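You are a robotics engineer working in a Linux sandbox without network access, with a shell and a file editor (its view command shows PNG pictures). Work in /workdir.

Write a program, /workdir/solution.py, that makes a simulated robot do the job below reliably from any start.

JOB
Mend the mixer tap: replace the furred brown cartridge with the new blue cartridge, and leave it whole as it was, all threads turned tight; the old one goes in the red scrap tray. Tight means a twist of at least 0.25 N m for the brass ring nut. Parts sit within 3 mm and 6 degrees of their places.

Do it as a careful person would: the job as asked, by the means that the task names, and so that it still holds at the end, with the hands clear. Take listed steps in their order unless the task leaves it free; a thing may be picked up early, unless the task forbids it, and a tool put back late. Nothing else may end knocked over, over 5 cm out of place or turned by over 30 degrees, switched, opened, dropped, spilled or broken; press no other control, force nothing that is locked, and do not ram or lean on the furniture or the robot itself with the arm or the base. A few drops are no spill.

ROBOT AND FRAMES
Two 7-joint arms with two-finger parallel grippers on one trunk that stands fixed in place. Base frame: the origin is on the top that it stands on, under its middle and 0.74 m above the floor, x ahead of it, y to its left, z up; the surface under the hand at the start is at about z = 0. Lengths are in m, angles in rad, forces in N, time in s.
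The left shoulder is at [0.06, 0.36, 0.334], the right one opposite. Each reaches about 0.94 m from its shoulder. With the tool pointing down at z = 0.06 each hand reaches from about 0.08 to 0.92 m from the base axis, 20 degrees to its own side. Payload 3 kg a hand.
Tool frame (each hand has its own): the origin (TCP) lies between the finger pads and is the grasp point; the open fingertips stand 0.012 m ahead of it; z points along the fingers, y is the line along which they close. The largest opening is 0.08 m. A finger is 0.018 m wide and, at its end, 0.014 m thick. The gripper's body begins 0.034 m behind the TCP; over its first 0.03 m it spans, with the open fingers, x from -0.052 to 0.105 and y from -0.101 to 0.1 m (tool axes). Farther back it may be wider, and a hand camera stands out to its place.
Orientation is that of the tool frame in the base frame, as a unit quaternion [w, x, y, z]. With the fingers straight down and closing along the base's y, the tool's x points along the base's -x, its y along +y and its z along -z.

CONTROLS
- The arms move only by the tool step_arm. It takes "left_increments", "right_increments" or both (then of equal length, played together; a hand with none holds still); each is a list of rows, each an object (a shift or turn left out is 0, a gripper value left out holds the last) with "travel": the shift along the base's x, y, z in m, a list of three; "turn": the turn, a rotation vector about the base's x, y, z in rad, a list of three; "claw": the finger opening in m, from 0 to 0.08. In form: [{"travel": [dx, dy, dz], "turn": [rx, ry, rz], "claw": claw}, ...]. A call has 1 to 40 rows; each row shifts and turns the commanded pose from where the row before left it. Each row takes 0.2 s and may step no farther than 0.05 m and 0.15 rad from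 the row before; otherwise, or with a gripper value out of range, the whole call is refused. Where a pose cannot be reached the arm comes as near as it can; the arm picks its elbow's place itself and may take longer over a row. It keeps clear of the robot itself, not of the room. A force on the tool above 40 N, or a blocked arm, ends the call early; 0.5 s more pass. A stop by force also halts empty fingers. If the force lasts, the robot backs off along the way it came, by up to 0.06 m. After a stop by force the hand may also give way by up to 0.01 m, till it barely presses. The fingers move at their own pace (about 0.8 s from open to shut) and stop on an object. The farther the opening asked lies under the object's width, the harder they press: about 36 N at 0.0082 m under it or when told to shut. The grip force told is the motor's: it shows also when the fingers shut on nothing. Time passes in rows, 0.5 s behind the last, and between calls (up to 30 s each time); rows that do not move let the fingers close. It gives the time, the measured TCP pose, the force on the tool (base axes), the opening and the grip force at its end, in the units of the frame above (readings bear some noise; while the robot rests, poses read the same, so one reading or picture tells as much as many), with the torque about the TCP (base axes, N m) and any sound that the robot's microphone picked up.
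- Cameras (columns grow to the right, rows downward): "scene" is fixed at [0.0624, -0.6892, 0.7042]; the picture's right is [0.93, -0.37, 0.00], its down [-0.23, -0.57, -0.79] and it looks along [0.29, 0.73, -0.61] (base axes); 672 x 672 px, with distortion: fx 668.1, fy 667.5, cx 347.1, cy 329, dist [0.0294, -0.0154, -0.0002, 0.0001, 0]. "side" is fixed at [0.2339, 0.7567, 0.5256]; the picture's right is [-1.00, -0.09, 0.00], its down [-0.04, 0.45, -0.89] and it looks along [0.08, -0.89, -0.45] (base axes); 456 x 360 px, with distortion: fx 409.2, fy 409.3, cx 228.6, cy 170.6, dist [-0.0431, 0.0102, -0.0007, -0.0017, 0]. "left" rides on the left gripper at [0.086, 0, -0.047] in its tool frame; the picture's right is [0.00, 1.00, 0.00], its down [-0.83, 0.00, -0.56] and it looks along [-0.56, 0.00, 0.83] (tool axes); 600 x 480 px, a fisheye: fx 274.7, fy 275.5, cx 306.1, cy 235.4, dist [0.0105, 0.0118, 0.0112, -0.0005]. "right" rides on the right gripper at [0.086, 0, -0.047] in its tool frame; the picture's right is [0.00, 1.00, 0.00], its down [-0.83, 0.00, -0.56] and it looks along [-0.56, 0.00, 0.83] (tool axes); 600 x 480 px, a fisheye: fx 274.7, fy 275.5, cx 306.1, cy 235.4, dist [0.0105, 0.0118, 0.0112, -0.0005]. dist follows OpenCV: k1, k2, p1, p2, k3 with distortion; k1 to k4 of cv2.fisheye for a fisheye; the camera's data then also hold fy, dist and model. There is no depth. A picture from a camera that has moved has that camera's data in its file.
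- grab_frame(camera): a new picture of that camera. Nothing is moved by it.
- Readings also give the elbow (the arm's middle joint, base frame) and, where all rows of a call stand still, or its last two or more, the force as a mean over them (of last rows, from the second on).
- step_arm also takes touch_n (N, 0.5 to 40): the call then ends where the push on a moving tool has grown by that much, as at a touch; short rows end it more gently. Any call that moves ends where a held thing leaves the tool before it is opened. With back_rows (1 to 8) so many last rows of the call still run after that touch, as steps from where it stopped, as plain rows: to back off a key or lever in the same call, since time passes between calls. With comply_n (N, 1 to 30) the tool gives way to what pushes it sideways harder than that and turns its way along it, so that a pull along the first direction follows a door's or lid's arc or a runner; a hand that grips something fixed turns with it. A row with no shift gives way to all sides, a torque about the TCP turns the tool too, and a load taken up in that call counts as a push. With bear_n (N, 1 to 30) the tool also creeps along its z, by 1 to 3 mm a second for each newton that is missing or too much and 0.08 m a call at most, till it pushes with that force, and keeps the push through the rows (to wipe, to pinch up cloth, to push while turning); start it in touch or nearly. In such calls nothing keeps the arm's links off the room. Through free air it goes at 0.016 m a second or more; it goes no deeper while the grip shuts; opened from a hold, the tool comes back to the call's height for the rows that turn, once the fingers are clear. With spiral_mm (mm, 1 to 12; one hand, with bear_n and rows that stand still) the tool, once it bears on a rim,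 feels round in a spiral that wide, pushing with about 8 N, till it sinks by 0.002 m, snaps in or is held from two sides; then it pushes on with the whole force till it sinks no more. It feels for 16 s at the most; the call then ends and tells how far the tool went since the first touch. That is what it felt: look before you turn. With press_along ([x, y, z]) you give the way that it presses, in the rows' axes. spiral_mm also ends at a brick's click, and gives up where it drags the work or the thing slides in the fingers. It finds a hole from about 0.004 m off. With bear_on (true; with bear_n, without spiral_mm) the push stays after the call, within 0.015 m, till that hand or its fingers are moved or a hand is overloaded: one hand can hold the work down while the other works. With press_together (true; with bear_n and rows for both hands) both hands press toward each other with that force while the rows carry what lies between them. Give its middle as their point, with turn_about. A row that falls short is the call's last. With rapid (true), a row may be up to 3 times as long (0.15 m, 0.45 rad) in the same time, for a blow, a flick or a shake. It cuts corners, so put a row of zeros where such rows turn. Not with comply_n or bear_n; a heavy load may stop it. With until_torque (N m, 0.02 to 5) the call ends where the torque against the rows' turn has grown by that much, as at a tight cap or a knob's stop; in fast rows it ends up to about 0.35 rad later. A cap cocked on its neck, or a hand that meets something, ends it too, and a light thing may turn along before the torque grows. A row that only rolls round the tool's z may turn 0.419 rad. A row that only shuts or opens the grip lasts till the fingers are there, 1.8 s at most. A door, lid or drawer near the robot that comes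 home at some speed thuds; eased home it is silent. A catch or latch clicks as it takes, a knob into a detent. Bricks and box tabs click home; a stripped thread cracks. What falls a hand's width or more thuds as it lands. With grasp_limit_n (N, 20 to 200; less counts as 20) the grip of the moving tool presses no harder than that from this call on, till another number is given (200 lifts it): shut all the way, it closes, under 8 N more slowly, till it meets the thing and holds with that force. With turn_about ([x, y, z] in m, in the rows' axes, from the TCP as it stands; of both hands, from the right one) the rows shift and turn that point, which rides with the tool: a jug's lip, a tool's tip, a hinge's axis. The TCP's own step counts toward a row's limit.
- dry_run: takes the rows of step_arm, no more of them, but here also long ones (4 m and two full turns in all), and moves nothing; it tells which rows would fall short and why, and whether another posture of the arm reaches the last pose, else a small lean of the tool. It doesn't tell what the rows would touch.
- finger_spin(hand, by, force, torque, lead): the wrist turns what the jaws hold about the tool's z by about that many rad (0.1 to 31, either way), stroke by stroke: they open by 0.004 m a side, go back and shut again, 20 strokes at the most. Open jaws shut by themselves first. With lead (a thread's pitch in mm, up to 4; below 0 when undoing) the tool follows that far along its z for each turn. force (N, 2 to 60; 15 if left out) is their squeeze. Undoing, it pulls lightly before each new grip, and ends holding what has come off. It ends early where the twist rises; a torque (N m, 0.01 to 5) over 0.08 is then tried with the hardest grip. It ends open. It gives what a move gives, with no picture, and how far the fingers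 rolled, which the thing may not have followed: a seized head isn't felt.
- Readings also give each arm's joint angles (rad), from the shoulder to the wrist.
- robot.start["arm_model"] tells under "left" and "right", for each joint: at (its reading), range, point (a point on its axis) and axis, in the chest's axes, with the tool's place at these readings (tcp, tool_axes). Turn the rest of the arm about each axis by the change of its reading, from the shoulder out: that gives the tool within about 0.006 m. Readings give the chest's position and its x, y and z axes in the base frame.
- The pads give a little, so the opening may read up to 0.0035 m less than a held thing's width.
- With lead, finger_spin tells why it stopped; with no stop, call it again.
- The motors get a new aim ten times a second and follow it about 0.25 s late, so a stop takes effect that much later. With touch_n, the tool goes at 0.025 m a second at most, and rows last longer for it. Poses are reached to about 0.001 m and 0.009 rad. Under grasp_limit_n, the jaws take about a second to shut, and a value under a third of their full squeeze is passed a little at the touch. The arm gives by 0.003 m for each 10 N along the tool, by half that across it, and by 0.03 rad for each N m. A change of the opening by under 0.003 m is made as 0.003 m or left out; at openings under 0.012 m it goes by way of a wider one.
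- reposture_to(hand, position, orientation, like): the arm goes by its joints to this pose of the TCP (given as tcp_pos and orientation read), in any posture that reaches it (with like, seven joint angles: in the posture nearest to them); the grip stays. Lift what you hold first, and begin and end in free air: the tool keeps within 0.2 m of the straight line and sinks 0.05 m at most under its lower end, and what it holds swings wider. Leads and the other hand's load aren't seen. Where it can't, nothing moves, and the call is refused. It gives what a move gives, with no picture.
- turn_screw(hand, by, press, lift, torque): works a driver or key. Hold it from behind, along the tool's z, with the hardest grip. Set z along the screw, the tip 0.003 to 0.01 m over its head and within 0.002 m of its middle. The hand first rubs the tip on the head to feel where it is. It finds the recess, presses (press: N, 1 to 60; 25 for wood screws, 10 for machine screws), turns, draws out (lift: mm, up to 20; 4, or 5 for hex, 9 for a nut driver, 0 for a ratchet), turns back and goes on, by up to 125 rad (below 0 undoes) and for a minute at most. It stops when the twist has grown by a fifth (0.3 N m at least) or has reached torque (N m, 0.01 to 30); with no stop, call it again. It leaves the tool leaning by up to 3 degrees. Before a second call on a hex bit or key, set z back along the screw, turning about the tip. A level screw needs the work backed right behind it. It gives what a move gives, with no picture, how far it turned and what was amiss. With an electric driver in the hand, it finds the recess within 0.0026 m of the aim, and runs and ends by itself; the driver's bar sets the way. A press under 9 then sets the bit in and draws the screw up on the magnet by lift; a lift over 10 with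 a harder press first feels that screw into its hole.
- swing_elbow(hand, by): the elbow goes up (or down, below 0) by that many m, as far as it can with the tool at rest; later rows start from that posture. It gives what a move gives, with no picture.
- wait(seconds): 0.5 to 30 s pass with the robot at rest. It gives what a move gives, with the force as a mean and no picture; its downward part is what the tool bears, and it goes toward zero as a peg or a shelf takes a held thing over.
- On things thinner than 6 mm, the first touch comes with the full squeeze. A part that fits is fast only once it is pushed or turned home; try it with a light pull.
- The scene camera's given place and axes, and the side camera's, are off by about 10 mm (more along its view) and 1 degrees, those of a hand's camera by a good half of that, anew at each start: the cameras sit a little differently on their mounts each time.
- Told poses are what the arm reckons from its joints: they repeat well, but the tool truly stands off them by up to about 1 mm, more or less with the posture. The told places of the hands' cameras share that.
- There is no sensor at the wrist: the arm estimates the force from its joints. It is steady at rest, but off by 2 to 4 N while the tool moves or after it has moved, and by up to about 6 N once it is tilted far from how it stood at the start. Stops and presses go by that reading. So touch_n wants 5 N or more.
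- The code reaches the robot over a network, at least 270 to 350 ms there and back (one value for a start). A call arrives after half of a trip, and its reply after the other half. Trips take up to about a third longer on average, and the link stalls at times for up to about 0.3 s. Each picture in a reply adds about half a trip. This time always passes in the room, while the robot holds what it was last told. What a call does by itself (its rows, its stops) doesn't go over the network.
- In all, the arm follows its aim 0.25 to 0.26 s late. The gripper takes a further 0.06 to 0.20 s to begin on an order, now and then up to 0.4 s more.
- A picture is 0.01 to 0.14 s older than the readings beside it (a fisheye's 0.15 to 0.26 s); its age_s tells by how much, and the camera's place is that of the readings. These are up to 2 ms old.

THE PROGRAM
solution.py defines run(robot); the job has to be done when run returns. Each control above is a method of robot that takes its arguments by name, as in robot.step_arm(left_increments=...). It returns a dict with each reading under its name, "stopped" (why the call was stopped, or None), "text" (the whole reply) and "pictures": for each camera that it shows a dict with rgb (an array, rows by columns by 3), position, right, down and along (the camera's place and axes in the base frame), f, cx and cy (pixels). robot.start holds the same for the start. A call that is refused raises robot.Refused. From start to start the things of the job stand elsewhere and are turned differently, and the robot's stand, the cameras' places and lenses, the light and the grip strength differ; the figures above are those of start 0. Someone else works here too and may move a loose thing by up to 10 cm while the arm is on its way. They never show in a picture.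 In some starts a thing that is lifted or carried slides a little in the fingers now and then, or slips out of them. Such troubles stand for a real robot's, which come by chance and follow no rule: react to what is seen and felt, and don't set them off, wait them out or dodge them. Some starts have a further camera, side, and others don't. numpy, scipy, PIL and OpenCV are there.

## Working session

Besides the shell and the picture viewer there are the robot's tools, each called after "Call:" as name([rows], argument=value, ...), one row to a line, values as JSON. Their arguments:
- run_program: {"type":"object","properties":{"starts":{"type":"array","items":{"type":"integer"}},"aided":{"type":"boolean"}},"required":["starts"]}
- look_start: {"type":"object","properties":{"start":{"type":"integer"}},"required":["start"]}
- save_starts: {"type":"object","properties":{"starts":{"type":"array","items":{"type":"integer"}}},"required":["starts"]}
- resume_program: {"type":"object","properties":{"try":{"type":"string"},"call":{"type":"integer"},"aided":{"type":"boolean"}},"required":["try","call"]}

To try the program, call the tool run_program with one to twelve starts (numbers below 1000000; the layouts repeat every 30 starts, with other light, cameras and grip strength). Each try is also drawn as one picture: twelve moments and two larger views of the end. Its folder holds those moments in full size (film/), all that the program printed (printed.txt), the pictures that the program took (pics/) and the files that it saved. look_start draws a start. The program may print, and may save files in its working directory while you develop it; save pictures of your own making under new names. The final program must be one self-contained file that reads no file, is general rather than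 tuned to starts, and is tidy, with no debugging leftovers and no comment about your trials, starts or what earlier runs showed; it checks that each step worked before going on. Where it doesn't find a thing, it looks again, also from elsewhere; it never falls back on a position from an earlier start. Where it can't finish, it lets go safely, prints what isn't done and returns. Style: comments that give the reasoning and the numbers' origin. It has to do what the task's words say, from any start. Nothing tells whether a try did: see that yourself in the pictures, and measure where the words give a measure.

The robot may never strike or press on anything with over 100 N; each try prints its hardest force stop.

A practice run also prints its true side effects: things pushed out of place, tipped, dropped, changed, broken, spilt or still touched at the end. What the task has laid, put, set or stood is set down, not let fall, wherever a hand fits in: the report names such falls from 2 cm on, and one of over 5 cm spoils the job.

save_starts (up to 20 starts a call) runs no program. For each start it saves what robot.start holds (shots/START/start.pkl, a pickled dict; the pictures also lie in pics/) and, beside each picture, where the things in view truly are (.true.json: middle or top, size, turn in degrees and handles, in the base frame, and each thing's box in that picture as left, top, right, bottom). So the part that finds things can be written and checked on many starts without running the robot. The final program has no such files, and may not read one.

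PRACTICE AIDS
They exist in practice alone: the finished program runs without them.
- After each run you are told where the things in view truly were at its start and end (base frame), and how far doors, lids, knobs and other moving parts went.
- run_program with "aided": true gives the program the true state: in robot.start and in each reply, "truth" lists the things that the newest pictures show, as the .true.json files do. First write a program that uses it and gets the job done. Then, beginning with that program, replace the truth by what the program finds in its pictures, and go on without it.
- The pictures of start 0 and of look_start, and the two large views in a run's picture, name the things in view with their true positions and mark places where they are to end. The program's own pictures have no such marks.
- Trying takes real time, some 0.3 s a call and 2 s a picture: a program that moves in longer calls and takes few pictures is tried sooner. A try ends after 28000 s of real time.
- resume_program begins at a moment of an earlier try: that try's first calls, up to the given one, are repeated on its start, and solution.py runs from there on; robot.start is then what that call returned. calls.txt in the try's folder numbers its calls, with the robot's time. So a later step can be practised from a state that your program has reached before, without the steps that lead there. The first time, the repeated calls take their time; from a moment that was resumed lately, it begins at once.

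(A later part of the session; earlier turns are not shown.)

```bash
cd /workdir/dev; sed -n 330,650p src/p8*.py
```

```text
        """Lowers the held part by feel till it bears on one of the spots, lets go and backs off."""
        tool, spot = self.placing(part, spots)
        pose = tool @ self.held
        log('placing', spot, 'lean', round(np.arccos(min(pose[2, 2], 1)) / DEG))
        doubt = 0.04 if self.rough else 0.012  # how much lower than reckoned it may hang
        self.carry_low(part, shifted(tool, (doubt + 0.023) * UP))
        if not self.rough:
            self.see_held(part, self.arm.look())
        planned, tool = tool[2, 3], pose @ inverse(self.held)
        low, high = sorted((planned, tool[2, 3]))  # it may have slid or only seem to, so feel for both heights
        self.arm.move(shifted(tool, (high + doubt + 0.013 - tool[2, 3]) * UP))
        if not self.arm.feel((low - high - doubt - 0.028) * UP, push=7) or self.arm.place[2] > high + doubt:
            self.table.mark_taken(spot)
            raise Trouble(f'the {part.name} did not come down on the bare top')
        self.release()
        if pose[2, 2] > 0.8:
            self.lying[part] = upright(*self.lying[part][:2, 3], spot[2], heading(pose[:3, 0])) @ part.rests[0]
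        if part is DOME and not self.rough:
            self.shake_off(part)
        self.arm.move(self.arm.aim @ frame(-STANDOFF * UP))
        self.see_part(part, self.arm.look(), drag=15)

    def shake_off(self, part):
        """The thin dome can cling to a pad as the fingers open. A short lift shows it, a rub frees it."""
        down, pose = self.arm.aim, self.lying[part]
        rub = [{}] * 3 + [{'travel': (way * 3 * MM * down[:3, 0] * (1, 1, 0)).tolist()} for way in [1] * 4 + [-1] * 4]
        for _ in range(5):
            self.arm.move(shifted(down, 0.012 * UP))
            view = self.arm.look()
            shifts = spread((view.tool[:3, 0], -2, 2, 1), (view.tool[:3, 1], -14, 14, 1))
            left, lifted = (scan(view, part.shape, shifted(pose, rise * UP), shifts).max() for rise in (0, 0.012))
            log('shake', round(left, 2), round(lifted, 2))
            if lifted < max(left, 0.05):  # under that, neither fits: it has toppled
                return
            self.arm.move(down)
            self.arm.press(10, rub, lift=0.004)
        self.arm.grip(part.width)
        self.held = inverse(down) @ self.lying.pop(part)
        raise Trouble(f'the {part.name} clings to a finger')

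    def park(self, part):
        self.set_down(part, self.parking())

    # ---- taking the tap apart ----

    def hover_over_tap(self, plan, opening=None):
        """Goes to the pose that plan gives for the tap as it stands. Returns the view from there."""
        for _ in range(4):
            self.travel(plan(), opening)
            view = self.arm.look()
            if self.see_tap(view):
                return view
        raise Trouble('the tap does not stay in place')

    def pull_off(self, part):
        """Grips a part that is pushed onto or into the tap and draws it straight up."""
        spins = (0, 180) if part is LEVER else sorted(range(-180, 180, 30), key=lambda spin: abs(spin + 60))
        tools = (self.seat(part) @ tool_at(part.grip * UP, spin * DEG, usual_tilt(part)) for spin in spins)
        grasp = self.first_possible(tool for tool in tools if self.arm.reaches(tool) and self.fits_in(tool, 0))
        if grasp is None:
            raise Trouble(f'the {part.name} is out of reach')
        grasp = inverse(self.tap) @ grasp
        self.hover_over_tap(lambda: self.tap @ grasp @ frame(-STANDOFF * UP), opening_for(part.width))
        self.lower_round(part, self.tap @ grasp, self.seat(part))
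        self.draw_up(part)

    def draw_up(self, part):
        """Lifts the held part clear of the tap's mouth, by no more force than a push fit takes."""
        rise = part.mouth + 0.006 - part.lowest(self.arm.pose @ self.held)
        if rise > 0 and self.arm.feel(rise * UP, push=25):
            self.release()
            raise Trouble(f'the {part.name} does not come off')

    def nut_grip(self, roll, rise=0.0):
        place = self.tap[:3, 3] + (NUT.seat + NUT.grip + 0.001 + rise) * UP  # 1 mm more keeps the palm off the stem
        return tool_at(place, self.arm.middle_yaw(place) + roll)

    def regrip_nut(self, roll, rise=0.0):
        """Lets go, rolls the wrist back and centres the open fingers on the nut."""
        self.release(NUT.width + SNUG)
        self.arm.spin(roll - self.arm.roll(self.arm.aim))
        self.arm.settle(self.nut_grip(roll, rise))

    def grip_nut(self):
        self.arm.grip(NUT.width)
        self.held = frame(NUT.grip * UP) @ FINGERS_DOWN
        del self.lying[NUT]

    def stroke(self, way, **options):
        """One stroke on the gripped nut: way 1 undoes, -1 does up. Returns the turns made."""
        before = self.arm.roll(self.arm.pose)
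        self.arm.play([{'travel': [0, 0, way * PITCH * STROKE / (2 * np.pi)]}])  # the thread's rise, given in advance
        self.arm.spin(way * STROKE / 2 - self.arm.roll(self.arm.aim), **options)
        return abs(self.arm.roll(self.arm.pose) - before) / (2 * np.pi)

    def unscrew(self, at_least=3.5):
        """Undoes the nut; after so many turns, a light pull after each stroke tells whether it is free."""
        self.hover_over_tap(lambda: shifted(self.nut_grip(-STROKE / 2), STANDOFF * UP), opening_for(NUT.width))
        self.lower_round(NUT, self.nut_grip(-STROKE / 2), self.seat(NUT))
        turns = 0.0
        for _ in range(12):
            turns += self.stroke(1)
            if turns > at_least and not self.arm.feel(0.01 * UP, push=7, pace=1.5 * MM):
                return self.draw_up(NUT)
            self.regrip_nut(-STROKE / 2, min(turns + 0.6, 3.3) * PITCH - 0.001)
            self.grip_nut()
        self.release()
        raise Trouble('the ring nut does not come off')

    def lay_aside(self, part):
        self.take(part, to_fit=False)
        if self.held is not None:
            self.park(part)

    def scrap(self, part):
        if self.setbacks > 6 and part in self.lying and self.is_scrapped():
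            return  # it has slipped into the tray, and lies too close to the rim to be gripped
        self.take(part)
        self.see_tray()
        out = (self.tray - self.arm.shoulder) * (1, 1, 0)
        distance = np.linalg.norm(out)
        self.set_down(part, [self.tray + out / distance * np.clip(0.235 - distance, 0, 0.03) + 0.004 * UP])
        if not self.is_scrapped():
            raise Trouble('the old cartridge is not in the red tray')

    def is_scrapped(self):
        """The tray is 0.13 m square, so within 5.5 cm of its middle the cartridge is inside the rim."""
        view = self.see_tray()
        return self.see_part(OLD, view) and apart(carry(self.lying[OLD], OLD.middle), self.tray) < 0.055

    def recheck_scrap(self, part):
        if self.setbacks:
            self.scrap(part)
        elif not self.is_scrapped():
            raise Trouble('the old cartridge is no longer in the red tray')

    # ---- putting it together ----

    def offer(self, part, height):
        """The tool's pose with the held part's foot at this height on the tap's axis."""
        pose = shifted(self.seat(part), (height - part.seat) * UP)
        tool = pose @ inverse(self.held)
        if part.key is None:  # any way round will do
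            yaw = self.arm.middle_yaw(self.tap[:3, 3]) - 60 * DEG
            tool = pose @ upright(0, 0, 0, yaw - lean_and_yaw(tool)[1]) @ inverse(self.held)
        return tool

    def has_entered(self, part):
        return (self.arm.pose @ self.held)[2, 3] < (part.seat + part.mouth) / 2

    def insert(self, part):
        """Lowers the held part onto its seat by feel. It is measured in the fingers just before."""
        for attempt in range(3):
            view = self.hover_over_tap(lambda: self.offer(part, 0.195))
            self.see_held(part, view)
            lug = lug_shows([view], view.tool @ self.held) if part is NEW else None
            if skew(part, self.held) > 40 * DEG or lug is not None and lug < SEEN:
                break
            self.arm.settle(self.offer(part, part.mouth + 0.006))
            view = self.arm.look()
            if not self.see_tap(view):
                continue
            self.see_held(part, view)
            self.arm.settle(self.offer(part, part.mouth + 0.003))
            self.arm.sounds = ''
            self.arm.feel(-(part.mouth - part.seat + 0.009) * UP, pace=2.5 * MM)
            log('foot', part.name, (self.arm.pose @ self.held)[2, 3] - part.seat)
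            if attempt and not self.has_entered(part):
                self.coax(part)
            if self.has_entered(part):
                return
            self.draw_up(part)
        self.park(part)
        raise Trouble(f'the {part.name} does not go in')

    def coax(self, part):
        """Feels round for the mouth, or turns to and fro for the key, under a light push."""
        if (self.arm.pose @ self.held)[2, 3] > part.mouth - 0.004:
            self.arm.press(8, spiral_mm=3)
        if part.key is not None and not self.has_entered(part):
            step = 2.5 * DEG
            self.arm.press(6, [{'turn': [0, 0, way * step]} for way in [1] * 5 + [-1] * 10 + [1] * 5])
        self.arm.feel(-0.02 * UP, pace=2.5 * MM)
        log('coaxed', part.name, (self.arm.pose @ self.held)[2, 3] - part.seat)

    def nut_is_tight(self):
        """Turns the nut on in small steps and reads the twist at rest, against that of the empty hand."""
        def twists(count):
            readings = []
            for _ in range(count):
                self.arm.spin(-0.05)
                readings.append(self.arm.twist)
            return np.array(readings)

        self.regrip_nut(0.5)
        idle = twists(5)
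        self.grip_nut()
        loaded = twists(12)
        log('twist', idle, loaded)
        return np.sort(loaded)[-2] - np.median(idle) > 0.3  # the job asks for 0.25 N m

    def screw_down(self):
        turns = 0.0
        for _ in range(14):
            self.regrip_nut(STROKE / 2, max(3.3 - turns, 0) * PITCH / 2)
            self.grip_nut()
            made = self.stroke(-1, until_torque=0.45)
            turns += made
            log('turns', turns)
            if (turns > 2.8 or made < 0.15) and self.nut_is_tight():
                return
        self.release()
        raise Trouble('the ring nut does not get tight')

    def snap_home(self, part):
        """Presses a push fit home with the fingertips: a grip would loosen it again as it opens."""
        tips = part.seat + part.points[:, 2].max() + 0.012
        above = tool_at(self.tap[:3, 3] + (tips + 0.012) * UP, lean_and_yaw(self.arm.aim)[1])
        self.arm.settle(above)
        self.arm.open(0.026 if part is DOME else 0.0)  # on the dome, the fingers straddle the stem
        for force in (28, 30, 28, 30, 30):  # the lever takes about 25 N, the dome 20
            self.arm.feel(-0.018 * UP, pace=2.5 * MM)
            self.arm.press(force, lift=0.022)  # briskly, as the side load would loosen it on a slow way off
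            log('pressed', part.name, self.arm.place[2] - tips, self.arm.sounds)
            self.arm.move(above)
            if self.arm.sounds.rfind('snap') > self.arm.sounds.rfind('pop'):
                return
        raise Trouble(f'the {part.name} does not snap home')

    def fit(self, part):
        self.take(part)
        self.insert(part)
        if part is NUT:
            self.screw_down()
        else:
            self.arm.press(10)
        self.release()
        self.arm.move(self.arm.aim @ frame(-0.035 * UP))
        if part in (DOME, LEVER):
            self.snap_home(part)
        self.check_seat(part)
        del self.lying[part]

    def check_seat(self, part):
        view = self.hover_over_tap(lambda: shifted(self.arm.aim, (part.seat + part.grip + STANDOFF - self.arm.aim[2, 3]) * UP), 0.08)
        rises = spread((UP, -4, 30, 0.5))
        scores = scan(view, part.shape, self.seat(part), rises, self.screens())
        log('seat', part.name, rises[scores.argmax(), 2], round(scores.max(), 2), pose=shifted(self.seat(part), rises[scores.argmax()]), part=part)
        if rises[scores.argmax(), 2] > 3 * MM or scores.max() < SEEN / 2:
            raise Trouble(f'the {part.name} does not sit in its place')

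    # ---- the whole job ----

    def prepare(self, spare):
        """Nothing is taken apart before the tap and the spare have been found."""
        views = self.survey()
        spots = [spot for view in views for spot in blue_spots(view, self.table.grey) if self.table.room(spot) > 0]
        self.search(spare, spots[0] if spots else self.tap[:3, 3] * (1, 1, 0))

    def back_off(self):
        """After trouble: notes where a lost part was last, and gets the hand clear of things."""
        cornered = self.arm.fell_short
        if self.arm.holding is None:
            if self.held is not None:
                self.lying[self.load], self.held = self.arm.pose @ self.held, None
            if self.arm.place[2] < CRUISE - 0.01:
                self.arm.feel(-0.04 * self.arm.aim[:3, 2], push=20)
        elif self.on_tap(self.arm.pose @ self.held):
            self.draw_up(self.load)
        for _ in range(6):  # where the robot's own body is in the way, there is most room well in front of it
            if not cornered and self.arm.can_go(self.route(self.arm.aim)[0]):
                break
            self.arm.feel(0.03 * toward(heading((0.4, 0.1 * self.arm.outward, 0) - self.arm.place)) + 0.01 * UP, push=20)
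            cornered = False

    def persist(self, step, *parts):
        """Runs a step till it works. After any trouble it begins again with a new look for the part."""
        for self.setbacks in range(10):
            try:
                if self.setbacks:
                    self.back_off()
                return step(*parts)
            except Lost:
                raise
            except Exception as trouble:  # also a picture that defeats the arithmetic; the next one may not
                print(f'Setback: {trouble}.')
                log('TROUBLE', trouble)
        raise Lost('trying again has not helped')

    def let_go(self):
        """Sets down what is held, on a free spot or else by feel right below, and takes the hand up."""
        if self.arm.holding is not None and self.setbacks > 3:
            self.arm.feel(-0.3 * UP)
            self.release()
        elif self.arm.holding is not None:
            self.park(self.load)
        self.back_off()
        self.arm.move(self.route(self.arm.aim)[0])


def run(robot):
    job = Job(robot)
    steps = [('find the tap and the new cartridge', job.prepare, NEW),
             ('take off the lever', job.lay_aside, LEVER),
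             ('take off the dome', job.lay_aside, DOME),
             ('unscrew the ring nut', job.lay_aside, NUT),
             ('put the old cartridge in the red tray', job.scrap, OLD),
             ('fit the new cartridge', job.fit, NEW),
             ('screw the ring nut tight', job.fit, NUT),
             ('fit the dome', job.fit, DOME),
             ('fit the lever', job.fit, LEVER),
             ('see that the old cartridge is still in the tray', job.recheck_scrap, OLD)]
    for index, (_, step, part) in enumerate(steps):
        try:
            job.persist(step, part)
        except Lost as reason:
            print(f'Giving up: {reason}. Not done:', '; '.join(text for text, _, _ in steps[index:]) + '.')
            with contextlib.suppress(Lost):
                job.persist(job.let_go)
            return
    print('The tap is mended.')
```

```bash
cd /workdir/dev; cat src/p7*.py
```

```text
# --------------------------------------------------------------------------------------------
# Getting about, and keeping track of where things are
# --------------------------------------------------------------------------------------------

CRUISE = 0.25    # at this TCP height a held cartridge's foot passes 15 mm over the fitted lever
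STANDOFF = 0.05  # from where the last look before a grip is taken
RIM = 0.028      # the height that clears a tray
ASIDE = {'left': (0.24, 0.88, 0.42), 'right': (0.38, -0.58, 0.42)}  # where an idle hand waits
TOUCHING = 3     # the crowding from which on the hand would touch something
SEEN = 0.19      # a part's edges agree by 0.25 to 0.5 where it is, and by under 0.15 elsewhere


def finger_points(opening):
    """Points (tool frame) on the fingers, which thicken toward their roots."""
    return np.vstack([grid(np.array([-0.009, 0.009]), side * (opening / 2 + np.array([0, thick])), z).reshape(-1, 3)
                      for side in (-1, 1) for thick, z in ((0.014, 0.012), (0.018, -0.005), (0.03, -0.02))])


# The rest of the hand in the tool frame, as measured by touch: the thin palm, a block through
# its middle, the camera, and the wrist with its knob.
WRIST = [(70, -270), (90, -210), (70, -175), (55, -140), (55, -105)]
PALM = Shape(boxes=[(-20, 20, 101, -95, -34), (-52, 60, 25, -100, -52), (60, 105, 22, -87, -43)], rings=WRIST, step=14,
             lines=[[(0, -100, -34), (0, 100, -34)]] + [[(47, -78, z), (78, -47, z)] for z in (-110, -150)])
HAND = np.vstack(PALM.fixed)[:, :3]
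APPROACH = np.vstack([HAND, HAND - STANDOFF * UP])  # the room that it takes up as it comes and goes


def meets(points, things, margin):
    """How many of the things, each a shape and its pose, come within the margin of these points."""
    return sum(shape.contains(carry(inverse(pose), points), margin).any() for shape, pose in things)


class Scout:
    """The right arm reaches the tap and both trays. The left only fetches what has rolled away from it."""

    def __init__(self, robot):
        self.right, self.left = Arm(robot, 'right'), Arm(robot, 'left')
        self.arm = self.left  # the one at work
        self.tap = self.pattern = self.table = self.tray = None
        self.lying = {}   # the last known pose of each loose part
        self.load = None  # the part last gripped
        self.held = None  # its pose in the tool frame, while it is in the fingers
        self.misses = []  # tool poses at which a grip has failed

    def screens(self):
        """What may hide a part from the camera."""
        return [(BODY, self.tap), (SLAB, self.tap), (TRUNK, frame())]

    def fixtures(self, but=None):
        return self.screens() + [(part.shape, self.seat(part)) for part in PARTS if part not in self.lying and part is not but]

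    def loose_parts(self, but=None):
        return [(part.shape, pose) for part, pose in self.lying.items() if part is not but]

    def route(self, goal):
        """Up, off the wall, across and down to the goal. Near the leaflet the way goes higher."""
        ends, height, limit = (self.arm.aim, goal), CRUISE, np.inf
        if self.table is not None:
            line = np.linspace(*(pose[:3, 3] * (1, 1, 0) + 0.2 * UP for pose in ends), 20)
            height += 0.09 * (self.table.gap(line) < 0.1)
            limit = self.table.wall - 0.13  # the palm needs 0.115 m to turn round
        start, end = (shifted(pose, UP * max(height - pose[2, 3], 0)) for pose in ends)
        detour = [shifted(pose, (limit - pose[0, 3], 0, 0)) for pose in (start, end) if pose[0, 3] > limit]
        return [start, *detour, end, goal]

    def travel(self, goal, opening=None):
        up, *onward = self.route(goal)
        self.arm.move(up)
        self.arm.move(*onward, opening=opening)

    def change_hands(self):
        """Takes the working hand out of the other's way. A camera's mount is corrected before its first use."""
        aside = np.array(ASIDE[self.arm.side])
        self.travel(tool_at(aside, self.arm.middle_yaw(aside)))
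        self.arm = self.right if self.arm is self.left else self.left
        if self.tap is not None and not self.arm.mount.any():
            self.circle_slab(self.tap)

    def passes(self, part, start, end, margin, floor):
        """Whether the hand with the part keeps that margin from all things on this way, and above the floor."""
        body = np.vstack([HAND, finger_points(self.arm.holding), carry(self.held, part.points)])
        things = self.fixtures(but=part) + self.loose_parts(but=part)
        return all(points[:, 2].min() > floor and self.table.gap(points) > margin and not meets(points, things, margin)
                   for points in (carry(pose, body) for pose in self.arm.way(start, end, 0.012, 0.1)))

    def way_out(self, part):
        """The way for a part just gripped: back as the hand came, or aside if the spout is over it."""
        tool = self.arm.aim
        points = carry(tool @ self.held, part.points)
        if meets(points * (1, 1, 0) + 0.1 * UP, [(BODY, self.tap)], 3 * MM):
            lifted = shifted(tool, max(RIM - points[:, 2].min(), 6 * MM) * UP)
            for far, way in itertools.product((0.02, 0.04, 0.08, 0.12), np.arange(0, 360, 20) * DEG):
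                end = shifted(lifted, far * toward(way))
                if (self.arm.reaches(end) and self.passes(part, lifted, end, 0, 0)
                        and self.passes(part, end, shifted(end, 0.15 * UP), 3 * MM, 0)):
                    return lifted, end
        return [tool @ frame(-STANDOFF * UP)]

    def carry_low(self, part, goal):
        """Takes the held part to the goal no higher than need be, so that it can't fall far if it slips."""
        for height in np.arange(max(self.arm.aim[2, 3], goal[2, 3]), CRUISE, 5 * MM):
            start, end = (shifted(pose, (height - pose[2, 3]) * UP) for pose in (self.arm.aim, goal))
            # 12 mm allow for a slide in the fingers; 5 cm clears the trays, and a dome that has been moved.
            if self.passes(part, start, end, 0.012, 0.05):
                if not self.arm.can_go(start, end, goal):
                    break
                log('low', round(height, 3))
                self.arm.move(start)
                return self.arm.move(end, goal)
        self.travel(goal)

    def fits_in(self, tool, opening):
        """Whether the hand gets there without meeting the wall, the leaflet, the slab or the tap."""
        if self.table is None:
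            return True
        swept, things = carry(tool, APPROACH), [] if self.on_tap(tool) else self.fixtures()
        return (swept[:, 2].min() > 2 * MM and self.table.gap(swept) > 5 * MM and not meets(swept, things, 4 * MM)
                and not meets(carry(tool, finger_points(opening)), things, -2 * MM))

    def first_possible(self, tools):
        """The first of these tool poses to which the robot itself finds a way, or None."""
        refused = []
        for tool in tools:
            if not any(np.allclose(tool, other, atol=0.2) and apart(tool[:3, 3], other[:3, 3]) < 0.025 for other in refused):
                if self.arm.can_go(*self.route(tool @ frame(-STANDOFF * UP)), tool):
                    return tool
                refused.append(tool)
                if len(refused) > 40:  # then it is the arm's present place that is in the way
                    break
        return None

    def crowding(self, tool, opening, but=None):
        """How badly the hand would stand in the way of things there; 0 if it is clear of all."""
        hand, fingers = carry(tool, HAND), carry(tool, finger_points(opening))
        points = np.vstack([hand, fingers])
        things = self.loose_parts(but) + (self.screens() if self.on_tap(tool) else self.fixtures())
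        count = meets(points, things, 8 * MM)
        count += count and 2 * meets(points, things, 1 * MM)
        forearm = self.arm.forearm(tool)  # known only to about 2 cm, as the arm picks its elbow's place
        count += 2 * (meets(forearm, things, 0.075) > 0 or forearm[:, 2].min() < 0.075)
        # The trays' rims are 25 mm high and run just inside where the bare wood ends.
        count += 2 * ((fingers[:, 2] < RIM) & (abs(self.table.free(fingers) + 0.004) < 0.012)).any()
        floor = np.where(self.table.free(hand) > 0.01, 0.004, RIM)
        return count + 50 * max(0.025 - self.table.gap(points), 0) + 300 * max((floor - hand[:, 2]).max(), 0)

    def is_clear(self, tool):
        """Whether the open hand can go there and touch nothing. Over the tap, that takes a height of 0.22 m."""
        return (self.arm.reaches(tool) and self.fits_in(tool, 0.08)
                and (self.table is None or self.crowding(tool, 0.08) == 0 and (tool[2, 3] > 0.22 or not self.on_tap(tool))))

    def look_from(self, place, yaw=np.pi, rather=()):
        """A picture from that place with the camera toward yaw, or from as near as the arm gets.

        rather: tool poses to be tried before all that.
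        """
        changes = sorted(((shift, turn) for shift in level_spread(240, 20) for turn in np.arange(-90, 91, 30) * DEG),
                         key=lambda change: np.linalg.norm(change[0]) + 0.06 * abs(change[1]))
        tools = itertools.chain(rather, (tool_at(place + shift, yaw + turn) for shift, turn in changes))
        tool = self.first_possible(filter(self.is_clear, tools))
        if tool is None:
            raise Trouble('there is no place to look from')
        self.travel(tool, 0.08 if self.held is None else None)
        return self.arm.look()

    def look_over(self, spot):
        """A picture from above the spot, or else from beside it, with the camera turned to it."""
        place = np.array([spot[0], spot[1], CRUISE])
        ways = sorted(np.arange(0, 360, 30) * DEG, key=lambda way: abs(way - np.pi))
        return self.look_from(place, rather=(tool_at(place + aside * toward(way), way)
                                             for aside in (0, 0.05, 0.1, 0.15) for way in ways))

    def look_round(self, spot):
        """Up to four close pictures of the spot, from all sides and about 35 degrees off the vertical."""
        views = []
        for way in self.arm.middle_yaw(spot) + np.array([-135, -45, 45, 135]) * DEG:
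            tools = (tool_at(spot + aside * toward(way) - CAMERA[0, 3] * toward(way + turn) + height * UP, way + turn)
                     for aside, height in ((0.125, 0.10), (0.09, 0.08), (0.125, 0.15), (0.07, 0.11), (0.125, 0.23))
                     for turn in np.array([0, -20, 20, -40, 40]) * DEG)
            tool = self.first_possible(filter(self.is_clear, tools))
            if tool is not None:
                self.travel(tool, 0.08)
                views.append(self.arm.look())
        return views or [self.look_over(spot)]

    # ---- the first look round ----

    def survey(self):
        """Finds the tap and the red tray and maps the table. Returns the pictures from over the tap."""
        if self.arm is self.left:
            self.change_hands()
        views = [self.look_from(np.array([0.36, -0.27, 0.40]))]
        for x, y in ((0.30, 0.05), (0.24, -0.05), (0.38, 0.12), (0.30, 0.0)):
            views.append(self.look_from(np.array([x, y, 0.40])))
            if self.measure_tap(spot_tap(views[-1]), views):
                break
        else:
            raise Trouble('the tap was not found')
        self.tray = self.table.red_tray(views[0])
        return views[1:]

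    def circle_slab(self, tap):
        """Corrects the camera's mount by six views from round the slab. Returns them, or None if that fails."""
        middle = carry(tap, np.array([0.04, 0, 0]))
        places = [middle + 0.055 * toward(k * 144 * DEG) + UP * (0.25, 0.31)[k % 2] for k in range(6)]
        close = [self.look_from(place, self.arm.middle_yaw(place) + (46 * k - 115) * DEG) for k, place in enumerate(places)]
        if calibrate(close, tap) < 0.6 * MM:
            log('mount', self.arm.side, self.arm.mount * 1000)
            return close
        self.arm.mount[:] = 0
        return None

    def measure_tap(self, guesses, views):
        """Close views fix the tap's pose and its pattern, and join the views from which the table is mapped."""
        close = self.circle_slab(guesses[0]) if guesses else None
        if close is None:
            return False
        fits = [fit_slab(close, fit_slab(close, guess, 8)[0], 3) for guess in guesses]
        tap, slab = max(fits, key=lambda fit: fit[1] + rate(close, DOME.shape, fit[0] @ frame(DOME.seat * UP)))
        log('tap', tap[:2, 3], heading(tap[:3, 0]) / DEG, slab, self.arm.mount * 1000)
        if slab < 0.15:
            return False
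        views += close
        self.tap, self.pattern = tap, np.median([speckle_map(view, tap) for view in close], 0)
        self.table = Table(views, tap)
        return True

    # ---- the tap and the tray ----

    def seat(self, part):
        return self.tap @ upright(0, 0, part.seat, part.key or 0.0)

    def on_tap(self, pose):
        return apart(pose[:3, 3], self.tap[:3, 3]) < 0.04 and pose[2, 3] > 0.1

    def see_tap(self, view):
        """Updates the tap's pose from this view, or else from farther up. Returns whether all is as it was."""
        tap = tracked = track_tap(view, self.tap, self.pattern)
        for x, y in ((0, 0), (-0.06, 0.06), (0.06, -0.06)):
            if tap is None:
                view = self.look_from(self.tap[:3, 3] + (x, y, 0.38))
                poses = (track_tap(view, guess, self.pattern) for guess in [self.tap] + spot_tap(view))
                tap = next((pose for pose in poses if pose is not None), None)
        if tap is None:
            raise Trouble('the tap is out of sight')
        change, self.tap = inverse(self.tap) @ tap, tap
        return tracked is not None and np.linalg.norm(change[:3, 3]) < 3 * MM and abs(heading(change[:3, 0])) < 0.05

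    def see_tray(self):
        """Finds the red tray anew, looking first where it was. Returns the picture."""
        spots = [] if self.tray is None else [self.tray, self.tray + (0.05, 0.05, 0)]
        for x, y, _ in spots + self.sweep(self.tap[:3, 3]):
            view = self.look_from(np.array([x, y, 0.32]))
            tray = self.table.red_tray(view)
            if tray is not None:
                self.tray = tray
                return view
        raise Trouble('the red tray was not found')

    # ---- loose parts ----

    def sweep(self, near):
        """Spots that cover the table top as far as the arm reaches, the nearest first."""
        spots = grid(np.arange(0.07, 0.7, 0.18), np.arange(-0.63, 0.5, 0.18), 0).reshape(-1, 3)
        return sorted((spot for spot in spots[self.table.room(spots) > -0.04] if apart(spot, self.arm.shoulder) < 0.8),
                      key=lambda spot: apart(spot, near))

    def see_part(self, part, view, drag=8):
        """Updates a loose part's pose from this view. Returns whether it still is about where it was."""
        pose, agreement = find_near(view, part, self.lying[part], self.screens(), drag)
        log('see', part.name, round(agreement, 2), pose=pose, part=part)
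        if agreement > SEEN:
            self.lying[part] = pose
        return agreement > SEEN

    def see_held(self, part, view):
        held, agreement = find_held(view, part, self.held)
        log('held', part.name, round(agreement, 2), pose=view.tool @ held, part=part)
        if agreement > SEEN / 2:  # the fingers hide some of it, and there is no doubt that it is there
            self.held = held

    def open_ground(self, part):
        """A test of points: whether the part could lie there, in the arm's reach."""
        others = [carry(pose, other.middle) for other, pose in self.lying.items() if other is not part] + [self.tap[:3, 3]]
        return lambda points: ((self.table.room(points) > 0) & (np.hypot(*(points - self.arm.shoulder)[:, :2].T) < 0.85)
                               & np.all([np.hypot(*(points - other)[:, :2].T) > 0.03 for other in others], 0))

    def best_trial(self, part, views, trials, level=False):
        """Pose and agreement of the trial that suits the views best. level: the trials' height and lean are sure."""
        trials, behind = list(trials), self.screens()
        guesses = [guess if level else at_best_distance(views, view, part, guess, behind) for view in views
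                   for guess in best_guesses(view, part, trials, behind, 8 // len(views) + 2 * (not level))]
        rise = 2 * MM * (len(views) > 1)  # as onto a tray's floor; one view can't tell that
        freedom = (3 * MM, 3 * MM, rise, 0.03, 0.03, 0.05) if level else (3 * MM,) * 3 + (0.08,) * 3
        return best_fit(views, part, [guess for guess in guesses if right_colour(views, part, guess, self.table.grey)],
                        freedom, behind=behind)

    def candidates(self, part, views, around, reach):
        """For each way that the part can rest, its best pose within reach and the agreement; best first."""
        fits = [self.best_trial(part, views, resting_trials(part, [rest], around, reach, self.tap, self.open_ground(part)), True)
                for rest in part.rests]
        log('candidates', part.name, [(round(float(fit[1]), 2), fit[0] is not None and carry(fit[0], part.middle).round(3).tolist()) for fit in fits])
        return sorted(fits, key=lambda fit: -fit[1])

    def examine(self, part, spot):
        """Looks at the spot from all sides. If the part is there, notes its pose and returns True."""
        views = self.look_round(spot)
        if spot[2] > 0.1:
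            pose, agreement = self.best_trial(part, views, seated_trials(part, self.tap))
            odd_trials = tumbled_trials(part, self.tap)
        else:
            pose, agreement = self.candidates(part, views, spot, 0)[0]
            odd_trials = resting_trials(part, part.leans, spot, 0, self.tap, self.open_ground(part))
        if agreement < 1.5 * SEEN:
            odd = self.best_trial(part, views, odd_trials)
            log('odd', round(agreement, 2), round(odd[1], 2), pose=odd[0], part=part)
            if odd[1] > 1.2 * agreement:  # among so many trials, some fit a little by chance
                pose, agreement = odd
        log('examine', part.name, len(views), round(agreement, 2), pose=pose, part=part)
        if agreement < SEEN * (1.4, 1.1, 0.9, 0.9)[len(views) - 1]:  # a chance fit doesn't hold up in three views
            return False
        self.lying[part] = self.with_lug(views, pose) if part is NEW and pose[2, 2] > 0.7 else pose
        return True

    def with_lug(self, views, pose):
        """The square stem tells the cartridge's turn only to a quarter; the lug tells the rest."""
        quarters = [pose @ upright(0, 0, 0, k * np.pi / 2) for k in range(4)]
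        if self.on_tap(pose) and pose[2, 3] < NEW.seat + 0.012:  # that deep, the lug is in its slot
            return max(quarters, key=lambda quarter: quarter[:3, 0] @ self.seat(NEW)[:3, 0])
        # If no view shows it, it is on a side that none faced; the look in the hand checks that guess.
        quarters.sort(key=lambda quarter: quarter[0, 0])
        scores = [lug_shows(views, quarter) for quarter in quarters]
        pose = quarters[np.argmax([SEEN if score is None else score for score in scores])]
        log('lug', [c and round(float(c), 2) for c in scores], pose=pose, part=NEW)
        return pose

    def found_round(self, part, spot):
        """Looks over the spot and examines whatever may be the part. Returns whether it was."""
        tried = []
        for pose, agreement in self.candidates(part, [self.look_over(spot)], spot, 0.12):
            if agreement > 0.7 * SEEN and all(apart(carry(pose, part.middle), other) > 0.02 for other in tried):
                tried.append(carry(pose, part.middle))
                if self.examine(part, tried[-1]):
                    return True
        return False

    def search(self, part, near):
        """Finds a part whose place is in doubt: on the tap, round where it last was, then anywhere."""
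        if near[2] > 0.1 and apart(near, self.tap[:3, 3]) < 0.2:  # the hand goes on for a while after a slip
            self.see_tap(self.look_over(self.tap[:3, 3]))
            if self.examine(part, carry(self.seat(part), part.middle)):
                return
        for _ in range(2):
            for spot in [near] + self.sweep(near):
                with contextlib.suppress(Trouble):  # a look that can't be had is left out
                    if self.found_round(part, spot):
                        return
            self.change_hands()
        raise Lost(f'the {part.name} was not found')
```

```bash
cd /workdir/dev; sed -n 259,505p /workdir/runs/047_start168/log.txt | grep -v "^\[.*w=0.0[0-9]* g=[0-9]* j7=[-0-9.]* *$" | cut -c1-500 | head -50
```

```text
# examine dome 4 0.33 at [ 0.435 -0.328  0.028] tilt 88 ERR [ 0.7 -0.4 -0.3]  truetilt 90
# cheapest (np.float64(2.81), 'tilt', -30)
# grasp right (np.float64(0.078), False) skew 58
@ 055_pick_up-come_up_to_dome
# see dome 0.24 at [ 0.435 -0.33   0.028] tilt 88 ERR [ 0.7 -1.6 -0.3]  truetilt 90
# cheapest (np.float64(2.55), 'tilt', 57)
# placing [ 0.42 -0.32  0.  ] lean 0
# low 0.101
@ 056_park-set_down_dome
# held dome 0.38 at [ 0.421 -0.319  0.059] tilt 3 ERR [ 1.5 -0.1  1.8]  truetilt 3
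[641.6] r p=[ 0.42   -0.319   0.0258] yaw=120.0 lean=[51.8 30.2] F=[ 1.7  3.7 -0.5] Tz=0.48 w=0.0556 g=37 j7=0.52 stopped in row 8 (right hand): the force on the tool changed by as much as was asked; the commanded pose now lies on the row's line, as far along as the tool got
[642.9] r p=[ 0.4199 -0.319   0.0258] yaw=120.0 lean=[51.8 30.2] F=[3.4 0.1 0.4] Tz=0.47 w=0.0556 g=37 j7=0.52 stopped in row 2 (right hand): the force on the tool changed by as much as was asked; the commanded pose now lies on the row's line, as far along as the tool got
@ 057_set_down-shake_off_dome
# shake 0.31 0.13
@ 058_park-set_down_dome
# see dome 0.39 at [ 0.42  -0.319  0.023] tilt 0 ERR [0.2 0.3 0. ]  truetilt 0
@ 059_found_round-look_over_dome
# candidates dome [(0.41, [0.42, -0.319, 0.023]), (0.22, [0.42, -0.323, 0.029]), (0.39, [0.418, -0.319, 0.023])]
@ 060_examine-look_round_dome
@ 061_examine-look_round_dome
@ 062_examine-look_round_dome
@ 063_examine-look_round_dome
# candidates dome [(0.39, [0.42, -0.319, 0.023]), (0.05, [0.423, -0.337, 0.032]), (0.07, [0.418, -0.312, 0.022])]
# examine dome 4 0.39 at [ 0.42  -0.319  0.023] tilt 0 ERR [ 0.1 -0.4 -0.3]  truetilt 0
# STEP lay_aside ring nut
[696.4] r p=[0.2395 0.0201 0.249 ] yaw=-173.5 lean=[-0.1  0.2] F=[ 1.  -1.3 -1.7] Tz=0.14 w=0.0716 g=0 j7=0.23 right hand out of reach, approached as far as the arm can: row 21 (row 21: the arm would meet the robot's body; short by 0.009 m and 0.07 rad)
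# TROUBLE a pose was out of reach
[701.2] r p=[0.2382 0.0251 0.2503] yaw=-177.0 lean=[-0.2 -0.5] F=[ 2.1 -0.7  1. ] Tz=0.04 w=0.0716 g=0 j7=0.31 right hand out of reach, approached as far as the arm can: row 1 (row 1: the arm would meet the robot's body; short by 0.005 m and 0.0 rad)
# TROUBLE a pose was out of reach
@ 064_unscrew-hover_over_tap_ringnut
# cheapest False
# TROUBLE there is no way to set the ring nut down
[806.2] r p=[0.2516 0.0169 0.188 ] yaw=38.6 lean=[-0.2  0.4] F=[ 1.   3.2 -1.1] Tz=-0.03 w=0.0500 g=36 j7=-3.39 stopped in row 8 (right hand): the force on the tool changed by as much as was asked; the commanded pose now lies on the row's line, as far along as the tool got
[807.8] r p=[0.2527 0.0161 0.188 ] yaw=38.8 lean=[-0.1  0.2] F=[ 0.6  2.  -1.1] Tz=0.09 w=0.0500 g=37 j7=-3.40 stopped in row 3 (right hand): the force on the tool changed by as much as was asked; the commanded pose now lies on the row's line, as far along as the tool got
# cheapest (np.float64(1.4), 'tilt', 0)
# placing [ 0.38 -0.42  0.  ] lean 0
# low 0.221
@ 065_park-set_down_ringnut
# held ring nut 0.42 at [ 0.381 -0.42   0.047] tilt 7 ERR [-0.9  0.4 -0. ]  truetilt 6
[825.4] r p=[ 0.3806 -0.421   0.0245] yaw=180.0 lean=[0.8 6.7] F=[ 1.6 -0.1  0.9] Tz=0.26 w=0.0498 g=36 j7=-1.13 stopped in row 8 (right hand): the force on the tool changed by as much as was asked; the commanded pose now lies on the row's line, as far along as the tool got
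[826.6] r p=[ 0.3806 -0.421   0.0245] yaw=180.0 lean=[0.8 6.7] F=[ 1.1 -0.7  1.2] Tz=0.28 w=0.0496 g=36 j7=-1.13 stopped in row 2 (right hand): the force on the tool changed by as much as was asked; the commanded pose now lies on the row's line, as far along as the tool got
@ 066_park-set_down_ringnut
# see ring nut 0.45 at [ 0.38  -0.421  0.014] tilt 0 ERR [-0.   0.4  0. ]  truetilt 0
# STEP scrap old cartridge
@ 067_pull_off-hover_over_tap_oldcartridge
@ 068_scrap-see_tray_oldcartridge
# cheapest (np.float64(3.49), 'tilt', 23)
# placing [ 0.2878 -0.3023  0.004 ] lean 1
@ 069_scrap-set_down_oldcartridge
# held old cartridge 0.46 at [ 0.286 -0.302  0.074] tilt 1 ERR [-0.1  0.7  0.3] dyaw -0.3 truetilt 1
```

```bash
cd /workdir/dev; cat devhook.py; sed -n 1,3p /workdir/runs/047_start168/calls.txt | cut -c1-400; ls /workdir/runs/047_start168 | head -20; grep -n "" /workdir/runs/047_start168/log.txt | sed -n 280,345p | cut -c1-230
```

```text
# ---- development hooks (never part of the final file) ----
import pickle as _pk, sys as _sys, time as _time
TRUTH = {}
_count = [0]
TN = {LEVER: 'chrome lever', DOME: 'chrome dome', NUT: 'brass ring nut', OLD: 'furred brown cartridge', NEW: 'blue cartridge'}
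def _truth(rep):
    for t in rep.get('truth') or []: TRUTH[t['name']] = t
_last = [None]
def _look(self):
    if _count[0] > 400: _count[0] = 0; raise Lost('picture cap')
    rep = self.robot.grab_frame(camera=self.side); _truth(rep); _last[0] = {t['name']: t for t in rep.get('truth') or []}
    picture = rep['pictures'][self.side]
    f = _sys._getframe(1); names = []; part = ''
    while f.f_code.co_name not in ('run', 'persist', '_persist2', '_run'):
        names.append(f.f_code.co_name); part = part or getattr(f.f_locals.get('part'), 'name', ''); f = f.f_back
    names = [n for n in names[::-1] if n not in ('look_from', '<listcomp>', '<lambda>', '_look2')]
    name = '%03d_%s_%s' % (_count[0], '-'.join(names[-2:]), part.replace(' ', '')); _count[0] += 1
    d = {k: v for k, v in self.reply.items() if k not in ('pictures', 'arm_model')}
    d.update(pic=picture, truth=rep.get('truth'), hand=self.side, mount=self.mount.copy())
    _pk.dump(d, open(name + '.pkl', 'wb'))
    with open('log.txt', 'a') as f: print('@', name, file=f)
    v = View(picture, self.place, self.opening, self.mount); v.name = name
    return v
Arm.look = _look
_note = Arm.note
def _note2(self, reply):
    _note(self, reply); _truth(reply)
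    extra = [x for x in reply['text'].split('\n') if not x.startswith(('clock', 'left_', 'right_', 'chest', 'left joints allow', 'right joints allow'))]
    lean, yaw = lean_and_yaw(self.pose)
    with open('log.txt', 'a') as f:
        f.write('[%.1f] %s p=%s yaw=%.1f lean=%s F=%s Tz=%.2f w=%.4f g=%.0f j7=%.2f %s\n' % (reply['clock'], self.side[0], self.place.round(4), yaw / DEG, (lean[:2] / DEG).round(1), self.force, self.twist, self.opening, reply[self.side + '_grip_force'], reply[self.side + '_joint angles'][6], ' | '.join(extra)[:220]))
Arm.note = _note2
def log(*a, pose=None, part=None):
    if pose is not None:
        a += ('at', carry(pose, part.middle).round(3), 'tilt %.0f' % (np.arccos(np.clip(pose[2, 2], -1, 1)) / DEG))
        t = (_last[0] or {}).get(TN[part])
        if t is not None:
            mid = part.middle if part not in (OLD, NEW) else np.array([0.0017, 0, 0.035])
            dy = wrap(heading(pose[:3, 0]) - t['yaw'] * DEG + (np.pi / 2 if part in (OLD, NEW) else 0)) / DEG
            a += ('ERR', ((carry(pose, mid) - t['centre']) * 1000).round(1), 'dyaw %.1f' % dy if part.key is not None else '', 'truetilt', t['tilt'])
    if a[0] == 'TROUBLE' and not isinstance(a[1], Trouble): a += ('BUG', __import__('traceback').format_exc())
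    with open('log.txt', 'a') as f: print('#', *a, file=f)
np.set_printoptions(suppress=True, linewidth=200, precision=4)
1 0.9 s step_arm
2 5.7 s step_arm
3 6.1 s dry_run
000_prepare-survey_.pkl
001_prepare-survey_.pkl
002_measure_tap-circle_slab_.pkl
003_measure_tap-circle_slab_.pkl
004_measure_tap-circle_slab_.pkl
005_measure_tap-circle_slab_.pkl
006_measure_tap-circle_slab_.pkl
007_measure_tap-circle_slab_.pkl
008_found_round-look_over_newcartridge.pkl
009_examine-look_round_newcartridge.pkl
010_examine-look_round_newcartridge.pkl
011_examine-look_round_newcartridge.pkl
012_pull_off-hover_over_tap_lever.pkl
013_found_round-look_over_lever.pkl
014_examine-look_round_lever.pkl
015_examine-look_round_lever.pkl
016_examine-look_round_lever.pkl
017_examine-look_round_lever.pkl
018_pick_up-come_up_to_lever.pkl
019_park-set_down_lever.pkl
280:[639.1] r p=[ 0.4204 -0.3192  0.0494] yaw=120.0 lean=[51.8 30.2] F=[ 1.2 -0.2 -0.9] Tz=0.46 w=0.0556 g=37 j7=0.52 
281:[641.6] r p=[ 0.42   -0.319   0.0258] yaw=120.0 lean=[51.8 30.2] F=[ 1.7  3.7 -0.5] Tz=0.48 w=0.0556 g=37 j7=0.52 stopped in row 8 (right hand): the force on the tool changed by as much as was asked; the commanded pose now lie
282:[642.9] r p=[ 0.4199 -0.319   0.0258] yaw=120.0 lean=[51.8 30.2] F=[3.4 0.1 0.4] Tz=0.47 w=0.0556 g=37 j7=0.52 stopped in row 2 (right hand): the force on the tool changed by as much as was asked; the commanded pose now lies o
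283:[644.3] r p=[ 0.4199 -0.319   0.0258] yaw=120.0 lean=[51.8 30.2] F=[ 3.3 -0.1 -0.2] Tz=0.47 w=0.0777 g=0 j7=0.52 
284:[645.3] r p=[ 0.4197 -0.3188  0.0372] yaw=120.0 lean=[51.8 30.1] F=[ 1.1  2.1 -1. ] Tz=0.11 w=0.0777 g=0 j7=0.52 
285:@ 057_set_down-shake_off_dome
286:# shake 0.31 0.13
287:[647.1] r p=[ 0.4417 -0.3561  0.0624] yaw=119.7 lean=[51.8 30.2] F=[ 2.6 -0.8  0.2] Tz=0.30 w=0.0777 g=0 j7=0.54 
288:@ 058_park-set_down_dome
289:# see dome 0.39 at [ 0.42  -0.319  0.023] tilt 0 ERR [0.2 0.3 0. ]  truetilt 0
290:[650.0] r p=[ 0.4413 -0.3555  0.2501] yaw=119.8 lean=[51.5 30.3] F=[1.1 0.3 0.7] Tz=0.27 w=0.0777 g=0 j7=0.55 
291:[654.0] r p=[ 0.4208 -0.3186  0.2502] yaw=179.9 lean=[0.  0.1] F=[ 2.  -0.7 -0.1] Tz=-0.01 w=0.0777 g=0 j7=-0.38 
292:@ 059_found_round-look_over_dome
293:# candidates dome [(0.41, [0.42, -0.319, 0.023]), (0.22, [0.42, -0.323, 0.029]), (0.39, [0.418, -0.319, 0.023])]
294:[663.1] r p=[ 0.4209 -0.3186  0.2502] yaw=179.9 lean=[0.1 0.1] F=[ 2.1 -0.8 -0.2] Tz=-0.01 w=0.0777 g=0 j7=-0.38 
295:[666.3] r p=[ 0.4448 -0.2712  0.123 ] yaw=116.4 lean=[0.1 0.1] F=[ 2.9  1.2 -2. ] Tz=0.22 w=0.0777 g=0 j7=0.60 
296:@ 060_examine-look_round_dome
297:[668.8] r p=[ 0.4443 -0.2716  0.2498] yaw=116.5 lean=[ 0.1 -0.1] F=[1.8 0.5 1.3] Tz=-0.09 w=0.0777 g=0 j7=0.70 
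298:[672.2] r p=[ 0.3817 -0.3239  0.1227] yaw=-173.5 lean=[ 0.  -0.1] F=[ 0.8  1.  -1. ] Tz=0.22 w=0.0777 g=0 j7=-0.61 
299:@ 061_examine-look_round_dome
300:[674.9] r p=[ 0.3812 -0.3234  0.2498] yaw=-173.3 lean=[ 0.  -0.1] F=[ 4.3 -0.4  0.4] Tz=0.21 w=0.0777 g=0 j7=-0.56 
301:[678.9] r p=[ 0.4254 -0.3585  0.1233] yaw=-83.5 lean=[-0.   0.2] F=[ 1.9  0.5 -0.6] Tz=0.11 w=0.0777 g=0 j7=-1.93 
302:@ 062_examine-look_round_dome
303:[681.4] r p=[ 0.4245 -0.3583  0.2499] yaw=-83.7 lean=[-0.  0.] F=[ 1.9 -3.  -0.6] Tz=-0.02 w=0.0777 g=0 j7=-2.09 
304:[685.8] r p=[ 0.4611 -0.2848  0.1224] yaw=-13.4 lean=[-0.1  0. ] F=[1.1 0.9 1.3] Tz=0.07 w=0.0777 g=0 j7=-2.62 
305:@ 063_examine-look_round_dome
306:# candidates dome [(0.39, [0.42, -0.319, 0.023]), (0.05, [0.423, -0.337, 0.032]), (0.07, [0.418, -0.312, 0.022])]
307:# examine dome 4 0.39 at [ 0.42  -0.319  0.023] tilt 0 ERR [ 0.1 -0.4 -0.3]  truetilt 0
308:# STEP lay_aside ring nut
309:[691.0] r p=[ 0.4616 -0.2861  0.2493] yaw=-13.4 lean=[ 0. -0.] F=[ 3.2  0.5 -0.6] Tz=0.07 w=0.0777 g=0 j7=-3.07 
310:[696.4] r p=[0.2395 0.0201 0.249 ] yaw=-173.5 lean=[-0.1  0.2] F=[ 1.  -1.3 -1.7] Tz=0.14 w=0.0716 g=0 j7=0.23 right hand out of reach, approached as far as the arm can: row 21 (row 21: the arm would meet the robot's body; sho
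311:# TROUBLE a pose was out of reach
312:[698.9] r p=[0.2636 0.0023 0.259 ] yaw=-173.3 lean=[-0.1  0.3] F=[ 2.9  0.4 -1.6] Tz=0.00 w=0.0716 g=0 j7=0.16 
313:[700.2] r p=[0.2635 0.0024 0.2589] yaw=-173.3 lean=[-0.1  0.3] F=[ 2.9  0.4 -1.7] Tz=-0.01 w=0.0716 g=0 j7=0.17 
314:[701.2] r p=[0.2382 0.0251 0.2503] yaw=-177.0 lean=[-0.2 -0.5] F=[ 2.1 -0.7  1. ] Tz=0.04 w=0.0716 g=0 j7=0.31 right hand out of reach, approached as far as the arm can: row 1 (row 1: the arm would meet the robot's body; short
315:# TROUBLE a pose was out of reach
316:[703.6] r p=[0.2627 0.0066 0.2611] yaw=-177.0 lean=[ 0.  -0.3] F=[ 0.3  0.3 -0.6] Tz=-0.03 w=0.0716 g=0 j7=0.25 
317:[705.0] r p=[0.2626 0.0067 0.2611] yaw=-177.0 lean=[-0.1 -0.3] F=[ 0.4  0.3 -0.6] Tz=-0.03 w=0.0716 g=0 j7=0.25 
318:[706.4] r p=[0.2368 0.0272 0.2028] yaw=-177.1 lean=[0.2 0.3] F=[ 1.8 -0.4 -1.2] Tz=0.20 w=0.0716 g=0 j7=0.31 
319:@ 064_unscrew-hover_over_tap_ringnut
320:[708.1] r p=[0.2363 0.0281 0.1871] yaw=-177.1 lean=[ 0.2 -0.1] F=[ 3.6 -0.6  0.5] Tz=0.19 w=0.0716 g=0 j7=0.31 
321:[709.2] r p=[0.2361 0.0293 0.1871] yaw=-177.1 lean=[ 0.2 -0.1] F=[ 4.5 -1.1  1.4] Tz=0.23 w=0.0716 g=0 j7=0.31 
322:[711.8] r p=[0.2358 0.0291 0.1516] yaw=-177.6 lean=[ 0.1 -0.1] F=[-0.2  0.2 -0.6] Tz=0.08 w=0.0716 g=0 j7=0.31 
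323:[714.4] r p=[0.2361 0.0286 0.1515] yaw=-177.6 lean=[ 0.  -0.1] F=[ 1.5 -2.3 -1.6] Tz=0.15 w=0.0500 g=37 j7=0.31 
324:[715.4] r p=[0.2361 0.0286 0.1515] yaw=-177.6 lean=[ 0.  -0.1] F=[ 1.6 -2.3 -1.8] Tz=0.12 w=0.0500 g=37 j7=0.31 
325:[718.4] r p=[0.2351 0.0282 0.1527] yaw=38.8 lean=[-0.   0.1] F=[ 0.7 -2.2 -1. ] Tz=0.10 w=0.0500 g=37 j7=-2.93 
326:[720.6] r p=[0.235  0.0298 0.1528] yaw=38.6 lean=[0.1 0.1] F=[ 2.1 -0.6  0.1] Tz=-0.02 w=0.0619 g=0 j7=-2.92 
327:[723.6] r p=[0.2358 0.029  0.1527] yaw=-178.1 lean=[ 0.  -0.1] F=[ 1.6 -1.5 -0.4] Tz=0.20 w=0.0619 g=0 j7=0.31 
328:[724.7] r p=[0.2355 0.0294 0.1526] yaw=-177.5 lean=[ 0. -0.] F=[ 2.4 -1.4  1. ] Tz=0.15 w=0.0619 g=0 j7=0.31 
329:[725.7] r p=[0.2355 0.0294 0.1526] yaw=-177.5 lean=[ 0. -0.] F=[ 2.3 -1.4  1.1] Tz=0.15 w=0.0619 g=0 j7=0.31 
330:[726.7] r p=[0.2355 0.0286 0.1526] yaw=-177.5 lean=[ 0. -0.] F=[ 1.8 -0.4  0.7] Tz=0.21 w=0.0619 g=0 j7=0.30 
331:[728.3] r p=[0.2354 0.0285 0.1526] yaw=-177.5 lean=[ 0. -0.] F=[2.5 1.  0.7] Tz=0.23 w=0.0500 g=37 j7=0.30 
332:[730.1] r p=[0.2354 0.0285 0.1526] yaw=-177.5 lean=[ 0. -0.] F=[ 3.9  2.5 -3.3] Tz=0.25 w=0.0500 g=37 j7=0.30 
333:[733.2] r p=[0.2357 0.0285 0.1539] yaw=38.6 lean=[0.1 0. ] F=[ 4.6  4.9 -4.7] Tz=0.02 w=0.0500 g=37 j7=-2.96 
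334:[735.3] r p=[0.2358 0.0285 0.1538] yaw=38.5 lean=[ 0.1 -0.1] F=[ 2.9  0.5 -0.3] Tz=0.01 w=0.0619 g=0 j7=-2.96 
335:[738.4] r p=[0.2357 0.0289 0.1536] yaw=-177.8 lean=[-0.3 -0.2] F=[ 2.9  0.6 -0.2] Tz=0.07 w=0.0619 g=0 j7=0.32 
336:[739.4] r p=[0.2356 0.0289 0.1536] yaw=-177.4 lean=[-0.2 -0.1] F=[ 3.9  0.8 -1. ] Tz=0.02 w=0.0619 g=0 j7=0.31 
337:[742.0] r p=[0.2356 0.0285 0.1535] yaw=-177.4 lean=[-0.2 -0.1] F=[ 3.1  0.3 -0.1] Tz=-0.03 w=0.0500 g=37 j7=0.31 
338:[743.0] r p=[0.2356 0.0285 0.1535] yaw=-177.4 lean=[-0.2 -0.1] F=[ 4.3  1.2 -4. ] Tz=0.01 w=0.0500 g=37 j7=0.31 
339:[746.0] r p=[0.2354 0.0283 0.1549] yaw=38.9 lean=[ 0.2 -0.2] F=[ 3.5  3.9 -3.2] Tz=0.10 w=0.0500 g=37 j7=-2.98 
340:[748.2] r p=[0.2355 0.0283 0.1548] yaw=38.6 lean=[ 0.2 -0.2] F=[3.4 0.8 0.2] Tz=0.13 w=0.0619 g=0 j7=-2.98 
341:[751.2] r p=[0.2355 0.0287 0.1549] yaw=-177.7 lean=[-0.1 -0.1] F=[ 4.2  0.5 -0.4] Tz=0.17 w=0.0619 g=0 j7=0.31 
342:[752.3] r p=[0.2356 0.0285 0.1551] yaw=-177.3 lean=[-0.1 -0.1] F=[ 2.9 -0.5 -1.3] Tz=0.11 w=0.0619 g=0 j7=0.30 
343:[754.1] r p=[0.2356 0.0284 0.155 ] yaw=-177.1 lean=[-0.1 -0.1] F=[ 2.6 -0.1 -1.2] Tz=0.15 w=0.0500 g=37 j7=0.30 
344:[755.9] r p=[0.2356 0.0283 0.155 ] yaw=-177.1 lean=[-0.1 -0.1] F=[ 3.4  0.8 -4.3] Tz=0.15 w=0.0500 g=37 j7=0.30 
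345:[758.9] r p=[0.2355 0.0284 0.1561] yaw=39.0 lean=[ 0.1 -0.1] F=[ 0.3 -3.8 -0.9] Tz=0.06 w=0.0500 g=37 j7=-3.00 
```

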